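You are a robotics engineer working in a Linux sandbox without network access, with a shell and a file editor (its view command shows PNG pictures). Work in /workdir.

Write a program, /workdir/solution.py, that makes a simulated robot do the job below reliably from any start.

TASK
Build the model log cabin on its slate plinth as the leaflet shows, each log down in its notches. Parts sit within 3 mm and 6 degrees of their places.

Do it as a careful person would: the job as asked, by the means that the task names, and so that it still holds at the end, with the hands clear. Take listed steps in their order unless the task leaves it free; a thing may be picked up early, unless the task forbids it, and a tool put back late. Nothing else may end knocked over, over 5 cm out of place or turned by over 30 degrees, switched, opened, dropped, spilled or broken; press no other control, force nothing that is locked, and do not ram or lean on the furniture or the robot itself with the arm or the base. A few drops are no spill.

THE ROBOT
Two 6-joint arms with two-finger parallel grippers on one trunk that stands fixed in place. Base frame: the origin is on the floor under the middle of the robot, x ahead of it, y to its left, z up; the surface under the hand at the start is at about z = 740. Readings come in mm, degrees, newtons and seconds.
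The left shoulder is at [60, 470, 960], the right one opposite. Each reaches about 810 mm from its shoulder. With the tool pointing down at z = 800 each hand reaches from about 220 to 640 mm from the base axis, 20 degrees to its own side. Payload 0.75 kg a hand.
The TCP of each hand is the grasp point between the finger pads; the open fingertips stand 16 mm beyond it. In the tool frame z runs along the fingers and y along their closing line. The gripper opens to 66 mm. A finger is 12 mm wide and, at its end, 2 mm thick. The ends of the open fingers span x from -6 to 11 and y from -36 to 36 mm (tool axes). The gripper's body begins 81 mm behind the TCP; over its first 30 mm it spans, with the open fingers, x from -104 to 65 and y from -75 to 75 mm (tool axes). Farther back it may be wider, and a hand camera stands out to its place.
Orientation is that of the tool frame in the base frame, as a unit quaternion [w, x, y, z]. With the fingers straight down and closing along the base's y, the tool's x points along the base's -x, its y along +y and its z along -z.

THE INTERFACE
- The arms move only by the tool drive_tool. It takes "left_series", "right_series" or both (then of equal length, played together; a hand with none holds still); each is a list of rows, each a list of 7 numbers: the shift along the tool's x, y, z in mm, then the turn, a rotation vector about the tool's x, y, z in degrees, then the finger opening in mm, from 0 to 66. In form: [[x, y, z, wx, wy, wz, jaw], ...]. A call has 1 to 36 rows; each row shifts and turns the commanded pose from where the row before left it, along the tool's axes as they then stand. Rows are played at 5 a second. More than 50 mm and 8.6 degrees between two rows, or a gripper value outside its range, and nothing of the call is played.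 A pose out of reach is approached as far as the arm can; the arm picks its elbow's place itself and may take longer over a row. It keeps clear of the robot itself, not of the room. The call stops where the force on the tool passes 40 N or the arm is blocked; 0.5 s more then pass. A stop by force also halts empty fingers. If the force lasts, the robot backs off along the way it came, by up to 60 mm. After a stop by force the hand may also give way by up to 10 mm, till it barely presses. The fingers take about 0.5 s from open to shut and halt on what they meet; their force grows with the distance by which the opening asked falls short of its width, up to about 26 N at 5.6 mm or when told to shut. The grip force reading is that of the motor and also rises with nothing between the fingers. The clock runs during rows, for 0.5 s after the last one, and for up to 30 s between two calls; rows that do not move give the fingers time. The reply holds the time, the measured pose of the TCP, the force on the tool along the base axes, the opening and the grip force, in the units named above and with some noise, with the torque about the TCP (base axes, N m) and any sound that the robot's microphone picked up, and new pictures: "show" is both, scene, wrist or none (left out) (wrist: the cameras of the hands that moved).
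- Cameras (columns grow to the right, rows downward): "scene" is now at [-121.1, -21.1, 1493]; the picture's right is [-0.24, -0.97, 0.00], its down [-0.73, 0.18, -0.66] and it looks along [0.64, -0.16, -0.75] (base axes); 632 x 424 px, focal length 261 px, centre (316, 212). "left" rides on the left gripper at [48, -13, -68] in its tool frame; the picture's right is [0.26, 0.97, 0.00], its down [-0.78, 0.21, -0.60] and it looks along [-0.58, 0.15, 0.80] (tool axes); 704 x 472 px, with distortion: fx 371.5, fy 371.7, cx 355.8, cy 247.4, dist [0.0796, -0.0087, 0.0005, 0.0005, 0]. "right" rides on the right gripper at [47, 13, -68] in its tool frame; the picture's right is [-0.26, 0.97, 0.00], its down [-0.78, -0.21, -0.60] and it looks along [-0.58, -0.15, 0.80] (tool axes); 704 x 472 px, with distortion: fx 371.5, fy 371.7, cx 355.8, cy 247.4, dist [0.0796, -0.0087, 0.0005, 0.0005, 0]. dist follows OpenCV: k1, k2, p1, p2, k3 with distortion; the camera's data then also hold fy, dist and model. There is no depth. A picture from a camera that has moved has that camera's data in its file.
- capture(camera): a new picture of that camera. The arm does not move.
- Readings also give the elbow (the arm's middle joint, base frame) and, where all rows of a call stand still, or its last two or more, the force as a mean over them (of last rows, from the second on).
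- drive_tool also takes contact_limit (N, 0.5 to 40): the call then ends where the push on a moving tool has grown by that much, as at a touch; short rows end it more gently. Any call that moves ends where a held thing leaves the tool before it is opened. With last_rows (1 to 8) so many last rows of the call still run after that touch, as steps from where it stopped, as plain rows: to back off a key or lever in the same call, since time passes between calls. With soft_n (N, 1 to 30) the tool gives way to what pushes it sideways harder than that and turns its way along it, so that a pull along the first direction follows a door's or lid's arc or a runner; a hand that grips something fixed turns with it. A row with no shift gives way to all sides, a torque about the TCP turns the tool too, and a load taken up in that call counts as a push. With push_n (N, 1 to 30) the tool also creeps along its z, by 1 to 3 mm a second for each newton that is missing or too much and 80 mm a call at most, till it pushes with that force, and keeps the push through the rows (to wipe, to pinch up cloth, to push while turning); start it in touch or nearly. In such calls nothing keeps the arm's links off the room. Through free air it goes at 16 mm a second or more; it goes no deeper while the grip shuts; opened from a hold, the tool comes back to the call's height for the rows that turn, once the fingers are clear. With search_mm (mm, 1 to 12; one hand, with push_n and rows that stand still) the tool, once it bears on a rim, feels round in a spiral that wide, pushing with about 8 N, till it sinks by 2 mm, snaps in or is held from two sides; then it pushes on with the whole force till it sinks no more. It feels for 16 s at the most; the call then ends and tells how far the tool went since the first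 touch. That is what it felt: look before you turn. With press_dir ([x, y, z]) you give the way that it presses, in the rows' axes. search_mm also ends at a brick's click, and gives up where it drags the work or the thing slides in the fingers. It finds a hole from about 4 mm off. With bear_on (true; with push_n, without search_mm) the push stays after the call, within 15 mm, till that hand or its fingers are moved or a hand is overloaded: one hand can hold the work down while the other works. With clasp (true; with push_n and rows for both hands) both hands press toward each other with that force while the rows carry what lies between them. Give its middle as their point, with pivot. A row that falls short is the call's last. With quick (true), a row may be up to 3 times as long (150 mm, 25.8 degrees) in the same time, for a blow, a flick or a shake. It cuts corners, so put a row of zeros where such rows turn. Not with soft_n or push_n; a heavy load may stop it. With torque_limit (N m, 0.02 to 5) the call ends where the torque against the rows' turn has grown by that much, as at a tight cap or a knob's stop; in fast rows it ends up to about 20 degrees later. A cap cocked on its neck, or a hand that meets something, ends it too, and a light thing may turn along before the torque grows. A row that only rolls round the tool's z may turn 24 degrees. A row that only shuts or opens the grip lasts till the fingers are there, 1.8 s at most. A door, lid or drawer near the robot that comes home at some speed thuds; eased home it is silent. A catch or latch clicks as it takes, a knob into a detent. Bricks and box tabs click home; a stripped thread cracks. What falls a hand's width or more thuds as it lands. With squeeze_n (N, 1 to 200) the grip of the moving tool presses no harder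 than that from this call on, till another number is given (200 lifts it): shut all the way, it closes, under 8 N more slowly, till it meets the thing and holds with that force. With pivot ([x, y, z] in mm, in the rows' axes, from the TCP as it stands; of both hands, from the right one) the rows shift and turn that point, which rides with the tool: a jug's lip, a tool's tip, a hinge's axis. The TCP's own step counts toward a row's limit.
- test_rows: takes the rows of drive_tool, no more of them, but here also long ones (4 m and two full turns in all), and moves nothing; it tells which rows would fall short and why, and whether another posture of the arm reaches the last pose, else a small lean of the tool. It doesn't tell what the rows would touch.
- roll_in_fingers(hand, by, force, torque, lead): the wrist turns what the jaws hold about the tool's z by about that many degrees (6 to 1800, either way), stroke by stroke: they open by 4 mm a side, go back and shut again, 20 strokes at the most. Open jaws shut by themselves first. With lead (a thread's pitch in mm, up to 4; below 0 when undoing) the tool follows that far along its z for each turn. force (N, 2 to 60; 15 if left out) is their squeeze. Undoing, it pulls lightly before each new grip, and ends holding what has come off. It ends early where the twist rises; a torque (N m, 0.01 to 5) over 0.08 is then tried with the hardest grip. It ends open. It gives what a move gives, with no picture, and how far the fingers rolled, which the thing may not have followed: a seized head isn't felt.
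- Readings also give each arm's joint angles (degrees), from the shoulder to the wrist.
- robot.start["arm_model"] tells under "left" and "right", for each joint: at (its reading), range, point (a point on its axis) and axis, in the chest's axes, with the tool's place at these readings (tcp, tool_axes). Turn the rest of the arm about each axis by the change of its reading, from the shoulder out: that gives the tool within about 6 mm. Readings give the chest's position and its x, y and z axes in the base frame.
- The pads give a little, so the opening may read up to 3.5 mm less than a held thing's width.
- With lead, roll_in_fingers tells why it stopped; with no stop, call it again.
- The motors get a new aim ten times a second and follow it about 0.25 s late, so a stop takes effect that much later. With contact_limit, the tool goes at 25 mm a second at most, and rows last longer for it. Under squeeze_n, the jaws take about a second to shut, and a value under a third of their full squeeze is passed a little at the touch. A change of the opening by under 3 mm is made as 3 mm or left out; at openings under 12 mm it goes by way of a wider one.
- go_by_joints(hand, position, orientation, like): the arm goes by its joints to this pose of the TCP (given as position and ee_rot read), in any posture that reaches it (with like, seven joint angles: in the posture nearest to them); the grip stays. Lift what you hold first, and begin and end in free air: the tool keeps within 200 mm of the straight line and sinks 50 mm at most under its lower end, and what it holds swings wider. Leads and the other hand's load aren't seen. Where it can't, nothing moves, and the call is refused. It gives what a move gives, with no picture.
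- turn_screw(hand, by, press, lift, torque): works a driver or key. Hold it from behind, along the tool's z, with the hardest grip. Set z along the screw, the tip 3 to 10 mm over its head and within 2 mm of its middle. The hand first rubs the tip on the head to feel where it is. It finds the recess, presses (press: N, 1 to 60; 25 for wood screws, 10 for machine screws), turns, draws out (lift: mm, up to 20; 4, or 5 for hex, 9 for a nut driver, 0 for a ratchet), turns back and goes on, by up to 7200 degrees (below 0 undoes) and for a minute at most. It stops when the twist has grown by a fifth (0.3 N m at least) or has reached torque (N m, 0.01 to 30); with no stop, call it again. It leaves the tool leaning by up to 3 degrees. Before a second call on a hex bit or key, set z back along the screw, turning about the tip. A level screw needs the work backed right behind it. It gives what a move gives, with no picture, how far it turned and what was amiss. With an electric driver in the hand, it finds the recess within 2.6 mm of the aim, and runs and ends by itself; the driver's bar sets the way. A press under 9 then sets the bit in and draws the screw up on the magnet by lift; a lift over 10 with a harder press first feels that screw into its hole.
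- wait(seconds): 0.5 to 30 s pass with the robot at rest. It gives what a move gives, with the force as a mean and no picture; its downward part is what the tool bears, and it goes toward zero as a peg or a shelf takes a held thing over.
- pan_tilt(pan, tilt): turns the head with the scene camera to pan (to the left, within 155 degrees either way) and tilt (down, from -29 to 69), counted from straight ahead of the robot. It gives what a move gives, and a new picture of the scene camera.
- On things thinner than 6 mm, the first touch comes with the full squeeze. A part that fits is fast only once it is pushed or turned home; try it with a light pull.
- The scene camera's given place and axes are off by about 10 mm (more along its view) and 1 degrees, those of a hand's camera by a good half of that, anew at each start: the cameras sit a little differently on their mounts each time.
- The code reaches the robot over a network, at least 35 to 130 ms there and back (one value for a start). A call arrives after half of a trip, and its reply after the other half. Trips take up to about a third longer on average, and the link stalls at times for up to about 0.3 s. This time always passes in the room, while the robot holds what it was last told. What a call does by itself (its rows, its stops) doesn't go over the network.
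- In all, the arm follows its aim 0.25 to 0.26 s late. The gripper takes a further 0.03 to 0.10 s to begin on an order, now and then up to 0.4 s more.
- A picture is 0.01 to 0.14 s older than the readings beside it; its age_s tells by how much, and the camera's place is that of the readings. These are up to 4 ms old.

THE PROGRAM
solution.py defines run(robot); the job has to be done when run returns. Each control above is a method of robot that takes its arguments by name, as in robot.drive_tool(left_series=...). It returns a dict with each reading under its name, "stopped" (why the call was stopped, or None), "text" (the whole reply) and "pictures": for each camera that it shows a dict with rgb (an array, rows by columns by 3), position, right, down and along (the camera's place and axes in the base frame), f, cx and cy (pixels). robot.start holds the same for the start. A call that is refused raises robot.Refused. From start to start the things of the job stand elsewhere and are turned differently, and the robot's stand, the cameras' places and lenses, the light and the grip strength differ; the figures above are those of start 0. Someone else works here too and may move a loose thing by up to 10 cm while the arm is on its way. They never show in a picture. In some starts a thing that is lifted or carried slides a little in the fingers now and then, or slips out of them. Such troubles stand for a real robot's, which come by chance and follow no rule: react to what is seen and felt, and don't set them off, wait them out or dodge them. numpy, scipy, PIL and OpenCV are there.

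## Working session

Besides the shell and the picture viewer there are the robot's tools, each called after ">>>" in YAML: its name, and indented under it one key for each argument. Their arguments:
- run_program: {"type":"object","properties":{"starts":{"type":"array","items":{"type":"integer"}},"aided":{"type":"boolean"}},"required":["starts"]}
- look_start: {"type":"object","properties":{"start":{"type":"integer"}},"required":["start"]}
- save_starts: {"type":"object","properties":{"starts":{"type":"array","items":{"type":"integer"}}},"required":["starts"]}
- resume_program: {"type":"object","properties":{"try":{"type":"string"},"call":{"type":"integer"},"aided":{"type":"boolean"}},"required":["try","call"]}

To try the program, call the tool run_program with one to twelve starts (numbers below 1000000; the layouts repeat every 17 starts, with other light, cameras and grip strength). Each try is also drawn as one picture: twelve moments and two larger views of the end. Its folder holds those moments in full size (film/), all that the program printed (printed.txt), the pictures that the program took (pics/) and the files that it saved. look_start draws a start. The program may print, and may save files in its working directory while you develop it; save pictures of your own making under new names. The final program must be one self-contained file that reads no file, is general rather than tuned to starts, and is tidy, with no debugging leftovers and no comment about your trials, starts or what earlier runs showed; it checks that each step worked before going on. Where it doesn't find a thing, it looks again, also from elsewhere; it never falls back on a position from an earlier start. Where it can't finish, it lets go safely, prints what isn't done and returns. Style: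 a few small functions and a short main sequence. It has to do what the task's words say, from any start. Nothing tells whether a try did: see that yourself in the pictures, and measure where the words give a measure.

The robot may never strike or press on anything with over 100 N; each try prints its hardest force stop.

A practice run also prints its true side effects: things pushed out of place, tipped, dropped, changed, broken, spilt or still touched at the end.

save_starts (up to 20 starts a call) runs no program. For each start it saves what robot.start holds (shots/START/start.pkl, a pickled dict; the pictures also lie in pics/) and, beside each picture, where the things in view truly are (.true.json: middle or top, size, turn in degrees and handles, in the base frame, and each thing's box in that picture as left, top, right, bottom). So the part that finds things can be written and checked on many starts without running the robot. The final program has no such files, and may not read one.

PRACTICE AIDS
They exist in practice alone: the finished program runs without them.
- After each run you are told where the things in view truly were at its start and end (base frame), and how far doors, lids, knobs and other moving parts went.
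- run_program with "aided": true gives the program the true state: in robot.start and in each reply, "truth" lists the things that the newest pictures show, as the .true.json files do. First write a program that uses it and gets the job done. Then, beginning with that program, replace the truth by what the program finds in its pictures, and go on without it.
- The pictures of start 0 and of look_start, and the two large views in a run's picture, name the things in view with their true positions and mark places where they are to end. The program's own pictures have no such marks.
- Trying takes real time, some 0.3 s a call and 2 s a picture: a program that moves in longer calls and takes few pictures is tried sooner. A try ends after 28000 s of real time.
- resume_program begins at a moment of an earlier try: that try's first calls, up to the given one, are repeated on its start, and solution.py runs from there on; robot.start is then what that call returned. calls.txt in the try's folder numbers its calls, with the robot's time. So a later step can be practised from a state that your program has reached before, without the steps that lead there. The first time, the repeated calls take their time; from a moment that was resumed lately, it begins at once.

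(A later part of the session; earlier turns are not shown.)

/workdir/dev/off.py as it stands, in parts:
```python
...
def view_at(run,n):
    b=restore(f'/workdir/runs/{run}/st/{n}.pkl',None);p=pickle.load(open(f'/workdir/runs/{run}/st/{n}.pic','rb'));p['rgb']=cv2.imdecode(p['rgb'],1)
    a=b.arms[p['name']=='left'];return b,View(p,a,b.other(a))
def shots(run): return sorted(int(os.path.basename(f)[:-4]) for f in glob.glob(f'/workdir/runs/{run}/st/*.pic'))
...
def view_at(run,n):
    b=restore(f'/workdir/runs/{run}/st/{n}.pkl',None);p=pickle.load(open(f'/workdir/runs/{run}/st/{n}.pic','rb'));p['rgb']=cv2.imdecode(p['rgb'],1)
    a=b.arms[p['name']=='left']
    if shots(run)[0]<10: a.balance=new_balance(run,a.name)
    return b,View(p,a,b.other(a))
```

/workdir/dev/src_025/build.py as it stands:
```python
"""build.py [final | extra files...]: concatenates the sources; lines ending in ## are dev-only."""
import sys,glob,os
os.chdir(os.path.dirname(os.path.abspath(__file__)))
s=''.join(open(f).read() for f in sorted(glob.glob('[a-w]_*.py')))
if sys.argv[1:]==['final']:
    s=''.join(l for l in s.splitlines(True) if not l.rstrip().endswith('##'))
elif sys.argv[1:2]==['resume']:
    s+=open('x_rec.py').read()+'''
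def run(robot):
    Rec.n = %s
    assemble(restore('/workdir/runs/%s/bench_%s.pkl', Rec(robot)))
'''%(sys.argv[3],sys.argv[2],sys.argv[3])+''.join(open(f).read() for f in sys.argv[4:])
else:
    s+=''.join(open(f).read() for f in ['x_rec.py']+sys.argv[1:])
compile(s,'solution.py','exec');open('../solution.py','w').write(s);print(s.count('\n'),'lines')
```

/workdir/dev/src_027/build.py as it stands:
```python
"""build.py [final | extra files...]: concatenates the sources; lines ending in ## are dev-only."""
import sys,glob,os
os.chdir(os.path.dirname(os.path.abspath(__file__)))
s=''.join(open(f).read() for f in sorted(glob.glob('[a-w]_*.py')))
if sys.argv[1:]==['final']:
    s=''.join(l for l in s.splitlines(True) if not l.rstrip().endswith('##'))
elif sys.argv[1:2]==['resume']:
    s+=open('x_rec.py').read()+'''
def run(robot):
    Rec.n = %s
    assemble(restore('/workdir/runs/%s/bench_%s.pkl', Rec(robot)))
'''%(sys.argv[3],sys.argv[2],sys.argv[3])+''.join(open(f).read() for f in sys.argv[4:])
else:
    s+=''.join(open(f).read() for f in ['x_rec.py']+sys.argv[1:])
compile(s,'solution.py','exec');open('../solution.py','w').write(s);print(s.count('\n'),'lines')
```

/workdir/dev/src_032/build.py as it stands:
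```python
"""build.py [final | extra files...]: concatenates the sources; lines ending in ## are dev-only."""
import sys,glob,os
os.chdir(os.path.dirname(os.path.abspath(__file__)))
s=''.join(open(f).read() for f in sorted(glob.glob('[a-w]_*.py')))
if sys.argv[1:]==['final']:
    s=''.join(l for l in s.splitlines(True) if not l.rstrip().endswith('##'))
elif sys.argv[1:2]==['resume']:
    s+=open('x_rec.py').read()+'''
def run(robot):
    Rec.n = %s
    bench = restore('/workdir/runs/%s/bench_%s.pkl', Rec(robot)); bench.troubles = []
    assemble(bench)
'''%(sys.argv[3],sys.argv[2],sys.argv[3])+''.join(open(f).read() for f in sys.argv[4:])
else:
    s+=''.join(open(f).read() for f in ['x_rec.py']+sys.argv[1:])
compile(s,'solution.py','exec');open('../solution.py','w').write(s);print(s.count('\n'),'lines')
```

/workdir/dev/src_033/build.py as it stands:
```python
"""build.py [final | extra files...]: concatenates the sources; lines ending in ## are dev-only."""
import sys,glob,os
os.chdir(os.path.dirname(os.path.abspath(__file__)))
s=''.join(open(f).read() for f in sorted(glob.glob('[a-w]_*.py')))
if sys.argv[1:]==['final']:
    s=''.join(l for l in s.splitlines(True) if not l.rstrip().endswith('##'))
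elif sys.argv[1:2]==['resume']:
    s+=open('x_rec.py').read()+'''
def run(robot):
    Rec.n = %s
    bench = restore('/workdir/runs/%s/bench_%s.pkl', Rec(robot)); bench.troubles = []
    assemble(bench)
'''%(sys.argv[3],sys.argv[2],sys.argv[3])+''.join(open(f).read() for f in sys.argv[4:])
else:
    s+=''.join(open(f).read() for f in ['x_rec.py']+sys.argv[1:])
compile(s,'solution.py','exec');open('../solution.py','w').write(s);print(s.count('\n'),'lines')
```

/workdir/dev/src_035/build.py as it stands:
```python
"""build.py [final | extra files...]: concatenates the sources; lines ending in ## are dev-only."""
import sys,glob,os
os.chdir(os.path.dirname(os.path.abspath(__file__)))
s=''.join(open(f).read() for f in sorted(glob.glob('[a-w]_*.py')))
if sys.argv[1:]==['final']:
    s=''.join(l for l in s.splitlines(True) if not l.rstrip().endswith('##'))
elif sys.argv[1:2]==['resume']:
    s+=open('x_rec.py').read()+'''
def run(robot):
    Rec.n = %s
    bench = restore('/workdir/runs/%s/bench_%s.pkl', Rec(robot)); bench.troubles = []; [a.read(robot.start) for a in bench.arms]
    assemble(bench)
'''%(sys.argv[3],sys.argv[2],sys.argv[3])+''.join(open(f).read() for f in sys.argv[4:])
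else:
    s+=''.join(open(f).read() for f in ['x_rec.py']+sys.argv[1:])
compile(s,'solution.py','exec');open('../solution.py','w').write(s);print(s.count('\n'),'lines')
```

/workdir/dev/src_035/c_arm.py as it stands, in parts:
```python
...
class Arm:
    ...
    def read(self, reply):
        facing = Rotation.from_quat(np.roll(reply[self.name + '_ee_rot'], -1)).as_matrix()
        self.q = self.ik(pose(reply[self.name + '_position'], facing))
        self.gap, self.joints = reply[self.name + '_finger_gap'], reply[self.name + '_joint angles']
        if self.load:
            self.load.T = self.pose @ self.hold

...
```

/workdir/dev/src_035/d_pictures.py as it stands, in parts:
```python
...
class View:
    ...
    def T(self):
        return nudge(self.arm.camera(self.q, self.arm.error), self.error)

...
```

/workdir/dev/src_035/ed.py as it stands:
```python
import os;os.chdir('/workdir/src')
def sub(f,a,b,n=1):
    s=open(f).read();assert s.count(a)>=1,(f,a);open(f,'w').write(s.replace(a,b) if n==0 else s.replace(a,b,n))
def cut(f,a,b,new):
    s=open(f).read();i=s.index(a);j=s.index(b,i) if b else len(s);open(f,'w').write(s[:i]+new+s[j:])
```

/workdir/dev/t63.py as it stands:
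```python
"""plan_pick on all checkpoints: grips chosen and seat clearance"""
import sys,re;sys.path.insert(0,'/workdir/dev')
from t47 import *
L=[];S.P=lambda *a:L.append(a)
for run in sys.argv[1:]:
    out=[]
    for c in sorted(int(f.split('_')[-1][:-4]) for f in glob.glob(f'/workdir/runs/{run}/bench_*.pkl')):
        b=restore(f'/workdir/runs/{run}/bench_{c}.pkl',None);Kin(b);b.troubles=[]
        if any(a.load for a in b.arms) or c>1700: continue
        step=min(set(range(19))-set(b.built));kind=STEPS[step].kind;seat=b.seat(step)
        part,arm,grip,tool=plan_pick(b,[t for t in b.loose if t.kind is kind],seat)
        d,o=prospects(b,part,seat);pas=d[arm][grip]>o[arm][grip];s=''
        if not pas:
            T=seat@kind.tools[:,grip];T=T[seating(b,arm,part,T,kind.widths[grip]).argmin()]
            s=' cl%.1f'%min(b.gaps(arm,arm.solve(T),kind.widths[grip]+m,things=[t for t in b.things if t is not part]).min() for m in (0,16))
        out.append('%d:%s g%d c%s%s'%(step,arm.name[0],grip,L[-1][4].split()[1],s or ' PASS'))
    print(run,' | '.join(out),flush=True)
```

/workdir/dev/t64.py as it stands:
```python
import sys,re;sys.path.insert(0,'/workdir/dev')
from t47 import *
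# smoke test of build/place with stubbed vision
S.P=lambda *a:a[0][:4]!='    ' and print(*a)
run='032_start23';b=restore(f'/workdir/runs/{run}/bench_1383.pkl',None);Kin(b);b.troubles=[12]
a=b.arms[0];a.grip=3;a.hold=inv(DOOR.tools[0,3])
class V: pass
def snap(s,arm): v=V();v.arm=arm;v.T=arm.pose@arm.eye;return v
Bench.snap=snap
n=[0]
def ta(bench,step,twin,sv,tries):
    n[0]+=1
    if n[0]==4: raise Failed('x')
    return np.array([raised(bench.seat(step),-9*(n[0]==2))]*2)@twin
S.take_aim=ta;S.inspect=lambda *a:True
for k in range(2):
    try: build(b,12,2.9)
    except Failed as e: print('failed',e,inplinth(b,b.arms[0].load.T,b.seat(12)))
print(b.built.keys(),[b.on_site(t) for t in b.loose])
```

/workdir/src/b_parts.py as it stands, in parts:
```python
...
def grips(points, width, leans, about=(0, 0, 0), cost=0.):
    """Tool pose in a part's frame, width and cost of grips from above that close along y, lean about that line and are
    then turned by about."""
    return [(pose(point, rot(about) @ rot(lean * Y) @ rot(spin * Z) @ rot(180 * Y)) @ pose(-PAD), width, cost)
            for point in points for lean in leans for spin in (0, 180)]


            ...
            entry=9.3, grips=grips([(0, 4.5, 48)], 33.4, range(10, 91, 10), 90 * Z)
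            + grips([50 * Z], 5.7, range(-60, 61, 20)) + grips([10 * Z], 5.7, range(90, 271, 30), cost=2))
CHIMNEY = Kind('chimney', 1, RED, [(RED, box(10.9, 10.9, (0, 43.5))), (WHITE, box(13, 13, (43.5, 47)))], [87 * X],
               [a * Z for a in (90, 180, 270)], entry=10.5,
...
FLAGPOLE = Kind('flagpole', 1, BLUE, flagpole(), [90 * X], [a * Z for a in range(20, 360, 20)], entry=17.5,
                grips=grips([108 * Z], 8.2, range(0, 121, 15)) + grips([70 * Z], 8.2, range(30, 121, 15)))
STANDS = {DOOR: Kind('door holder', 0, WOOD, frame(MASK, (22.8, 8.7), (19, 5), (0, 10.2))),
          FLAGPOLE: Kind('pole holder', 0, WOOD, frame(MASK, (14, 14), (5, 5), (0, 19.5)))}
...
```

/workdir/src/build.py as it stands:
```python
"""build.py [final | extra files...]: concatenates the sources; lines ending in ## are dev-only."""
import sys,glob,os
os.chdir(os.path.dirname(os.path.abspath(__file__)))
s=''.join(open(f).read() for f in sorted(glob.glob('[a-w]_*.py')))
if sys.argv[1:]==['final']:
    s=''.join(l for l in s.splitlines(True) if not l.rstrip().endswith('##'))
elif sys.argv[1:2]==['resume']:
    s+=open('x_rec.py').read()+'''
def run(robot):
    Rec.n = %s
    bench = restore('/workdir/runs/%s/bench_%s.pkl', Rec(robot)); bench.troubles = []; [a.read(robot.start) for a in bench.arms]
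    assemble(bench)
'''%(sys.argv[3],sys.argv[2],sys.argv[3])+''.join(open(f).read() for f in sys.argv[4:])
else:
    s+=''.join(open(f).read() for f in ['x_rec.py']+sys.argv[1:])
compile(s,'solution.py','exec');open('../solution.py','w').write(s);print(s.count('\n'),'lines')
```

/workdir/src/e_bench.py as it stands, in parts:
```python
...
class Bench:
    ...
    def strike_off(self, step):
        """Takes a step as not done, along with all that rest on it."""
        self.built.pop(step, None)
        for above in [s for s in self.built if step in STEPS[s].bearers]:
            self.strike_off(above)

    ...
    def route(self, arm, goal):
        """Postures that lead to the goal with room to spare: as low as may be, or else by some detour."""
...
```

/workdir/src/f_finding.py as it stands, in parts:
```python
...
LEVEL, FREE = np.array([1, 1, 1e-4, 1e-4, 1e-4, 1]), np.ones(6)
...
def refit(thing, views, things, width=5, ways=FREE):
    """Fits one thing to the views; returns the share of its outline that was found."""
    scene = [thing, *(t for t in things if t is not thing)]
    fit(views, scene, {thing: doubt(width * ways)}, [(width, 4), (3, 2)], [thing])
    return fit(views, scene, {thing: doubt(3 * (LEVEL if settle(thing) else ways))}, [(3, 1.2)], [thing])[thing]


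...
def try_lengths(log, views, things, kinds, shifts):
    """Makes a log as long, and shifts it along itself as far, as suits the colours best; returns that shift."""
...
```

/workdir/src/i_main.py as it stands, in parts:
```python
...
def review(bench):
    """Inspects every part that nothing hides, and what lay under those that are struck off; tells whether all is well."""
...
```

View /workdir/dev/v.png

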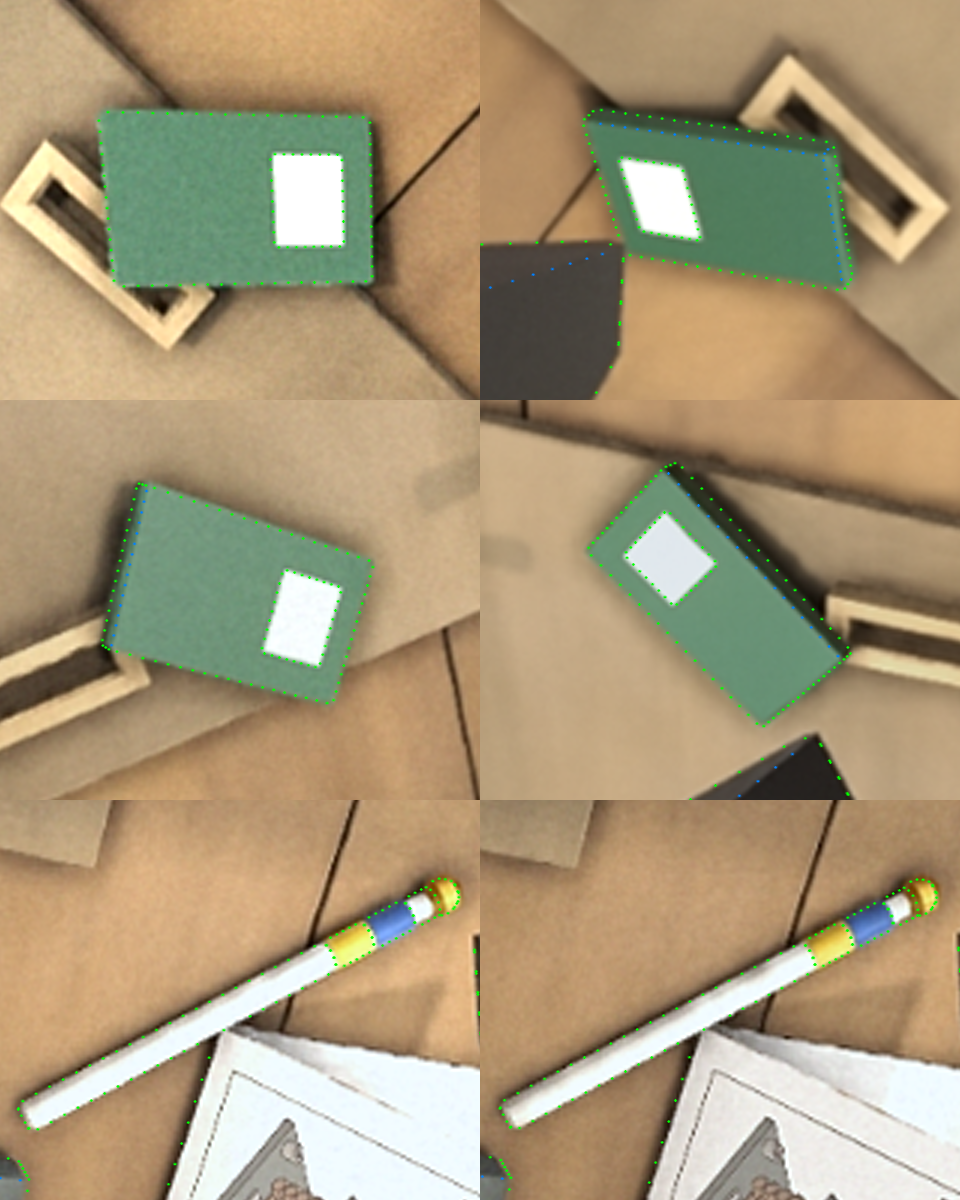

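```bash
cd /workdir && export OMP_NUM_THREADS=1 OPENBLAS_NUM_THREADS=1 && cat > /tmp/e3.py <<'EOF'
import sys;sys.path.insert(0,'/workdir/src')
from ed import *
sub('b_parts.py','''grips([10 * Z], 5.7, range(90, 271, 30), cost=2))''','''grips([10 * Z], 5.7, range(90, 271, 30), cost=2)
            + grips([(0, 4.5, 29)], 33.4, range(60, 121, 15), 90 * Z, cost=5))''')
sub('b_parts.py','''grips([70 * Z], 8.2, range(30, 121, 15)))''','''grips([70 * Z], 8.2, range(30, 121, 15))
                + grips([30 * Z], 8.2, range(60, 121, 15), cost=5))''')
EOF
python /tmp/e3.py; cd src; python build.py; cd ..; python dev/t80.py 035_start75:1374 035_start77:1295 035_start64:1990 | cut -c1-20,150-420;  python dev/t80.py 035_start75:1374 035_start77:1295 035_start64:1990 | grep -A7 "flagpole \[\|^plan\|^there" | cut -c1-220 | grep -v "door \[3[34]7.* z axis\|999 999 999 999 999 999 999 999 999 999 999 999 999 999 999 999 999 999 999 999 999 999 999 999 999 999 999 999 999 999 999 999 999 999 999 999 999 999 999"
```

```text
1690 lines
035_start75 door [33
 near [('plinth', 50
right access  [999 99 999 999 999 999 999 999 999 999 999 999 999 999 999 999 999
 999  18 999  12 999
right direct  [  1  9 999 999 999 999 999 999 999 999 999 999 999 999  11   4 581
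  14 999 287 999 999
right onward  [19 19 34 19 19 19 19 19 19 37 20 36 32]
left access  [999 99 560 737 521 502 999 999 502 521 737 560 999 999 999 999 999
 999 999 999 999 999
left direct  [999 99 999 999 999 999 999 999 999 999 999 999 999 999 999 999 999
 999 999 999 999 999
left onward  [35 34  9 13 17 12 15 13 16 13 17 13 13]
plan left door [337.
035_start77 door [34
 near [('plinth', 68
right access  [999 99 999 999 999 999 999 999 999 999 999 999 999 999 999 999 999
 999   4   5   4   4
right direct  [  2  9 999 999 999 999 999 999 999 999 999 999 999 999 999 999 999
 999 999 999 999 999
right onward  [ 19  2  26  30  26  26  26  26  26  26  30  26  82  82  19  19  19
  19  20  20 999  21
left access  [999 99 999 999 999 999 999 999 999 999 999 999 999 999 999 999 999
 999 999 999   1   0
left direct  [999 99 999 999 999 999 999 999 999 999 999 999 999 999 999 999 999
 999 999 999 999 999
left onward  [36 36 10 13 19 12 15 14 17 14 17 13 14]
plan left door [346.
035_start64 flagpole
 near [('plinth', 10('leaflet', 2)]
right access  [999 99 999 999 999 999 102  59 462 144]
right direct  [  0  2 999 999 999 999 999 999 999 999]
right onward  [12 12
left access  [999 99 999 999 999 999 999 999 999 999]
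left direct  [999 99 564  14 999 999 999 999 999 999]
left onward  [17 17 
plan right flagpole 
plan left door [337.6   21.75 762.57] cost 41.9 grip 55 jaw 40 [-57.18  73.62  34.06 -12.95  84.18  77.93] [-0.34  0.   -0.94] cant 0
035_start77 door [346.93  -4.37 762.62] z axis [ 0.79 -0.58 -0.16] y [ 0.18 -0.02  0.98] lowest 749.0344460719195
 near [('plinth', 68), ('chimney', 62), ('flagpole', 60), ('pole holder', 46)]
right access  [999 999 999 999 999 999 999 999 999 999 999 999 999 999 226 999  62 122 999 999 999 999 999 999 999 999 999 999 999 999 999 999 999 999 999 999 999 999 999 999 999 999 999 999 999 999 999 999 999
 999   4   5   4   4   6   6]
right direct  [  2   9   2   4   1   2  10   1 209   2 999   4 999 999 999 999 999 999 187 207  90 116  87  99  63  63  99  87 116  90 207 187 999 999 999 999 999 999 999 999 999 999 999 999 999 999 999 999 999
 999 999 999 999 999 999 999]
right onward  [ 19  19  19  19  19  19  19  19  19  19  19  19  19  19  20  20  20  20  19  19  19  19  19  19  19  19  19  19  19  19  19  19  82  82  26  30  26  26  26  26  26  26  30  26  82  82  19  19  19
--
plan left door [346.93  -4.37 762.62] cost 20.6 grip 55 jaw 49 [-58.72  56.67  67.73   8.03  34.27 -31.18] [ 0.24 -0.27 -0.93] cant 0
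035_start64 flagpole [496.8  -91.56 744.73] z axis [ 0.81  0.59 -0.  ] y [0. 0. 1.] lowest 739.9999998443883
 near [('plinth', 10), ('short log', 61), ('long log', 50), ('short log', 62), ('long log', 53), ('short log', 62), ('long log', 60), ('gable', 69), ('leaflet', 2)]
right access  [999 999 999 999 999 999 999 999 999 999 999 999 999 999 999 999 159  98 999 999 999 999 999 999 999 999 999 999  94 144 135  82 999 999 999 999 999 999 102  59 462 144]
right direct  [  0   0   0   0   0   0   1   1   2   2   2   3 253 229 999 999 999 999   0   1   1   1  29   3 233  38 999 999 999 999 999 999 215  22 999 999 999 999 999 999 999 999]
right onward  [12 12 12 12 11 11 10 10 10 10 10 10 10 10 10 10 10 10 21 20 11 18  9  9  9  9  9  9  9  9  9  9  9  9  9  9  9  9  9  9  9  9]
left direct  [999 999 999 999   3   2   1   1   2   2   2   2   3   3 526   5 999 999   2   3   2   1  10   2   3   8 393  10 999 999 999 999  15   5 564  14 999 999 999 999 999 999]
left onward  [17 17 17 17 16 15 11 11 11 11 12 11 12 11 12 11 12 11 22 22 11 19  9  9  9  9  8  8  8  8  8  8  9  9  9  9  8  8  8  8  8  8]
plan right flagpole [496.8  -91.56 744.73] cost 74.5 grip 39 jaw 15 [ 43.73  66.14  51.33 -12.71  46.92  18.89] [ 0.31  0.02 -0.95] cant 0
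```

```bash
cd /workdir && export OMP_NUM_THREADS=1 OPENBLAS_NUM_THREADS=1 && (time python dev/t63.py 034_start58 034_start59 034_start60 034_start63 034_start68 > /tmp/a.txt) 2>&1 | grep real & cd /workdir && export OMP_NUM_THREADS=1 OPENBLAS_NUM_THREADS=1 && python dev/t63.py 034_start71 034_start73 034_start74 034_start91 > /tmp/b.txt; wait; cat /tmp/a.txt /tmp/b.txt | sed 's/ cl/ /g' | cut -c1-520; for r in 58 59 60; do grep "^plan" runs/034_start$r/out.txt | sed 's/.*cost \([0-9.]*\) grip \([0-9]*\).*/g\2 c\1/' | tr '\n' '|'; echo; done
```

```text
real	3m12.093s
034_start58 0:r g4 c2.0 3.3 | 1:r g4 c2.0 3.3 | 1:r g5 c2.1 3.3 | 2:r g49 c10.5 4.6 | 3:r g80 c12.4 5.0 | 4:r g4 c1.1 6.5 | 5:r g5 c1.1 6.5 | 6:l g44 c12.1 PASS | 7:l g44 c12.1 PASS | 8:r g5 c1.2 6.4 | 9:r g2 c2.6 6.5 | 10:l g44 c12.1 PASS | 11:l g44 c12.1 PASS | 12:r g0 c2.0 4.2 | 13:r g5 c1.0 13.1 | 14:r g3 c1.1 11.9 | 15:l g45 c12.4 PASS | 16:r g4 c0.9 14.2 | 17:r g12 c0.9 23.6 | 18:r g19 c2.1 5.3
034_start59 0:r g5 c2.1 3.3 | 1:r g4 c2.1 3.3 | 2:r g4 c1.1 6.8 | 3:r g2 c3.3 2.8 | 4:r g5 c1.1 6.1 | 5:r g5 c1.1 6.3 | 6:r g2 c1.8 6.4 | 7:r g2 c3.2 6.5 | 8:r g3 c2.3 6.2 | 9:r g5 c5.4 6.5 | 10:r g9 c3.9 6.8 | 11:r g5 c10.9 6.6 | 12:r g0 c2.0 4.3 | 13:r g4 c0.9 13.1 | 14:r g5 c0.9 13.0 | 15:l g87 c15.2 PASS | 16:r g4 c1.0 14.4 | 17:r g12 c0.9 24.2 | 18:r g3 c1.1 15.4
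034_start60 0:r g5 c2.1 3.3 | 1:r g4 c2.1 3.3 | 1:r g5 c2.1 3.3 | 2:r g7 c2.9 6.7 | 3:r g9 c6.0 3.3 | 4:r g5 c1.1 6.3 | 5:r g2 c6.3 6.3 | 6:r g80 c7.3 5.1 | 7:r g47 c7.6 4.2 | 8:r g4 c1.2 6.5 | 9:r g2 c6.3 6.5 | 10:l g85 c12.1 PASS | 11:l g44 c12.1 PASS | 12:r g4 c2.4 3.8 | 13:r g5 c0.9 13.1 | 14:r g8 c1.8 10.9 | 15:l g84 c12.1 PASS | 16:r g4 c1.1 14.6 | 17:r g13 c0.9 24.0 | 18:r g5 c1.7 15.2
034_start63 0:r g4 c2.1 3.3 | 1:r g4 c2.1 3.3 | 2:r g2 c2.9 6.7 | 3:r g9 c4.4 3.3 | 4:r g5 c1.1 6.1 | 5:r g4 c1.1 6.5 | 6:r g2 c3.5 6.4 | 7:r g0 c5.3 6.8 | 8:r g4 c1.1 6.2 | 9:r g4 c1.2 6.2 | 10:r g49 c10.8 5.5 | 11:l g82 c13.4 PASS | 12:r g0 c1.9 4.5 | 13:r g4 c0.9 13.0 | 14:r g1 c1.8 10.6 | 15:l g115 c39.5 PASS | 16:r g4 c1.0 14.4 | 17:r g15 c1.1 22.5 | 18:r g5 c1.7 15.1
034_start68 0:r g5 c2.1 3.3 | 1:r g4 c2.1 3.3 | 2:r g9 c3.2 7.1 | 3:r g9 c4.7 3.3 | 4:r g4 c1.1 6.3 | 5:r g4 c1.1 6.4 | 6:r g80 c7.5 5.7 | 7:l g44 c12.1 PASS | 8:r g5 c1.2 6.6 | 9:r g4 c1.7 6.2 | 10:l g84 c12.1 PASS | 11:l g45 c12.5 PASS | 12:r g0 c2.5 3.7 | 13:r g5 c1.0 13.2 | 14:r g8 c1.8 10.7 | 15:l g41 c15.0 PASS | 16:r g4 c1.0 14.6 | 17:r g10 c1.1 22.3 | 18:r g19 c1.8 5.8
034_start71 0:r g5 c2.0 3.3 | 1:r g4 c2.1 3.3 | 2:r g5 c1.5 6.8 | 3:r g7 c3.3 2.8 | 4:r g4 c1.1 6.4 | 5:r g5 c1.1 6.3 | 6:r g4 c1.1 6.4 | 7:r g4 c2.2 6.5 | 8:r g5 c1.4 6.3 | 9:r g7 c3.8 6.3 | 9:r g5 c1.2 6.4 | 10:r g7 c2.3 6.1 | 11:r g9 c3.6 6.7 | 12:r g0 c1.9 3.8 | 13:r g8 c1.7 10.4 | 14:r g4 c2.3 13.2 | 15:l g69 c14.6 PASS | 16:r g4 c1.0 14.4 | 17:r g24 c4.2 11.8 | 18:r g3 c1.1 15.1
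034_start73 0:r g4 c2.0 3.3 | 1:r g4 c2.0 3.3 | 2:r g7 c1.7 6.7 | 3:r g5 c3.5 2.8 | 4:r g5 c1.1 6.3 | 5:r g4 c1.1 6.6 | 6:r g2 c2.1 6.4 | 7:r g0 c3.4 6.7 | 8:r g4 c1.2 6.3 | 9:r g7 c2.8 6.5 | 10:r g47 c4.9 4.3 | 11:r g9 c5.1 6.8 | 12:r g0 c1.2 4.2 | 13:r g4 c0.9 13.1 | 13:r g4 c0.9 13.0 | 14:r g8 c1.7 10.9 | 15:l g47 c12.6 PASS | 16:r g4 c0.9 14.3 | 17:r g13 c0.9 23.9 | 18:r g3 c1.1 15.3
034_start74 0:r g4 c2.0 3.3 | 1:r g5 c2.0 3.3 | 1:r g4 c2.0 3.3 | 2:l g1 c5.1 6.5 | 3:l g4 c12.6 PASS | 4:r g4 c1.1 6.2 | 5:r g5 c1.1 6.2 | 6:l g9 c5.6 6.7 | 7:l g85 c12.1 PASS | 8:r g4 c1.1 5.6 | 9:r g5 c1.2 6.6 | 10:l g8 c6.1 6.3 | 11:l g44 c12.1 PASS | 12:r g3 c10.4 2.6 | 13:r g4 c0.9 13.1 | 14:r g4 c1.0 13.4 | 15:l g84 c13.5 PASS | 16:r g5 c1.4 14.6 | 17:r g10 c1.1 22.7 | 18:r g7 c4.3 15.1
034_start91 0:r g4 c2.0 3.3 | 1:r g5 c2.0 3.3 | 2:l g8 c5.0 6.5 | 3:l g5 c12.7 PASS | 4:r g5 c1.1 6.4 | 5:r g4 c1.1 6.1 | 6:l g9 c5.5 6.5 | 7:l g44 c12.1 PASS | 8:r g5 c1.1 6.4 | 9:r g5 c1.2 6.4 | 10:l g8 c6.0 6.3 | 11:l g44 c12.1 PASS | 12:r g3 c10.3 2.7 | 13:r g4 c0.9 13.0 | 14:r g4 c1.0 13.2 | 15:l g47 c13.7 PASS | 16:r g5 c1.4 14.4 | 17:r g15 c1.1 22.6 | 18:r g8 c4.5 15.0
g4 c2.0|g4 c2.0|g5 c2.1|g49 c10.5|g80 c12.4|g4 c1.1|g5 c1.1|g44 c12.1|g44 c12.1|g5 c1.2|g4 c5.4|g44 c12.1|g44 c12.1|g0 c2.0|g5 c1.0|g3 c1.1|g45 c12.4|g4 c0.9|g12 c0.9|g19 c2.1|
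g5 c2.1|g4 c2.1|g4 c1.1|g2 c3.3|g5 c1.1|g5 c1.1|g2 c1.8|g2 c3.2|g3 c2.3|g5 c5.4|g9 c3.9|g7 c14.0|g0 c2.0|g4 c0.9|g5 c0.9|g87 c15.2|g4 c1.0|g12 c0.9|g3 c1.1|
g5 c2.1|g4 c2.1|g4 c3.4|g7 c2.9|g9 c6.0|g5 c1.1|g4 c6.5|g80 c7.3|g47 c7.6|g4 c1.2|g3 c6.8|g85 c12.1|g44 c12.1|g4 c2.4|g5 c0.9|g8 c1.8|g84 c12.1|g4 c1.1|g13 c0.9|g5 c1.7|
```

```bash
cd /workdir && grep "^plan" runs/034_start63/out.txt | tail -5 | head -2; export OMP_NUM_THREADS=1 OPENBLAS_NUM_THREADS=1; python dev/t64.py 2>&1 | tail -8 | cut -c1-200; cat > dev/t82.py <<'EOF'
"""smoke test of pick's check, strike_off and review"""
import sys,re;sys.path.insert(0,'/workdir/dev')
from t47 import *
S.P=lambda *a:a[0][:4]!='    ' and print(*a)
for run in ['035_start67','034_start58']:
    L=open(f'/workdir/runs/{run}/out.txt').read()
    for m in list(re.finditer(r'plan \w+ \w+ log \[(.*?)\].*\n(?:  route.*\n)*  sides.*\n  seen (\S+) .*call (\d+)\n    (?:slack|creep)',L))[:5]:
        n=int(m[3]);b,v=view_at(run,n);p=min(b.loose,key=lambda t:norm(t.T[:3,3]-np.array(m[1].split(),float)));s=refit(p,[v],b.things,8,LEVEL)
        print(run,n,'%.2f'%s,try_lengths(p,[v],b.things,[p.kind],range(-30,31,15)))
run='034_start58';b,v=view_at(run,shots(run)[-1]);print(sorted(b.built))
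seen=[]
def insp(bench,step,limit):
    seen.append(step)
    if step in (16,15): bench.strike_off(step)
S.inspect=insp
print(review(b),seen,sorted(b.built))
EOF
python dev/t82.py
```

```text
plan right gable [ 377.82 -692.56  749.3 ] cost 1.8 grip 1 jaw 35 [-46.29  49.87  84.67  20.88  67.98  33.44] [ 0.01  0.5  -0.87] cant 0
plan left long log [634.8   72.86 755.86] cost 39.5 grip 115 jaw 27 [-39.28  73.83  40.31   1.58  27.94  87.48] [ 0.46 -0.39 -0.79] cant 0
  SUNK 0.9 caught 0 [ 0.1   0.07  0.   -0.08 -0.3   0.02]
failed x [  0.24  -9.    36.88  -0.09  -0.17 179.99]
STEP 12 door call 0 time 0 cpu 1 07:28:17
  seating 7.6 direct 7.6 onward 19.2
  watch [-35.56  48.71  55.17 -38.37  56.4  128.28] [  -3.41 -253.48 -141.94]
  SUNK 0.9 caught 0 [ 0.1   0.07  0.   -0.06 -0.01  0.02]
  STRAIGHTENED [-0.08  0.09  0.91  0.01 -0.06 -0.02]
dict_keys([0, 1, 2, 3, 4, 5, 6, 7, 8, 9, 10, 11, 12]) [np.False_, np.False_, np.False_, np.False_, np.False_, np.False_]
035_start67 78 0.81 0
035_start67 148 0.81 0
035_start67 219 0.79 0
035_start67 285 0.78 0
035_start67 356 0.81 0
034_start58 84 0.80 0
034_start58 231 0.80 0
034_start58 303 0.77 0
034_start58 375 0.79 0
034_start58 451 0.78 0
[0, 1, 2, 3, 4, 5, 6, 7, 8, 9, 10, 11, 12, 13, 14, 15, 16, 17, 18]
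False [18, 17, 16, 15, 14, 13, 12] [0, 1, 2, 3, 4, 5, 6, 7, 8, 9, 10, 11, 12, 13, 14, 18]
```

```bash
cd /workdir && export OMP_NUM_THREADS=1 OPENBLAS_NUM_THREADS=1; sed -i "s/\['035_start67','034_start58'\]/['035_start67']/; s/\[:5\]:/[5:]:/" dev/t82.py; python dev/t82.py | head -8
cd src && python build.py; df -h /workdir | tail -1; du -sh /workdir/runs; free -m | head -2
```

```text
035_start67 424 0.81 0
035_start67 530 0.77 0
035_start67 599 0.71 0
035_start67 675 0.81 0
035_start67 747 0.81 0
  length long log [429.9  152.13 759.09] -> long log [431.23 122.16 759.09]
035_start67 818 0.65 30
[0, 1, 2, 3, 4, 5, 6, 7, 8, 9, 10, 11, 12, 13, 14, 15, 16, 17, 18]
1690 lines
/dev/vda        252G   18G   64G  23% /
15G	/workdir/runs
               total        used        free      shared  buff/cache   available
Mem:            3984         450        3333          13         479        3534
```

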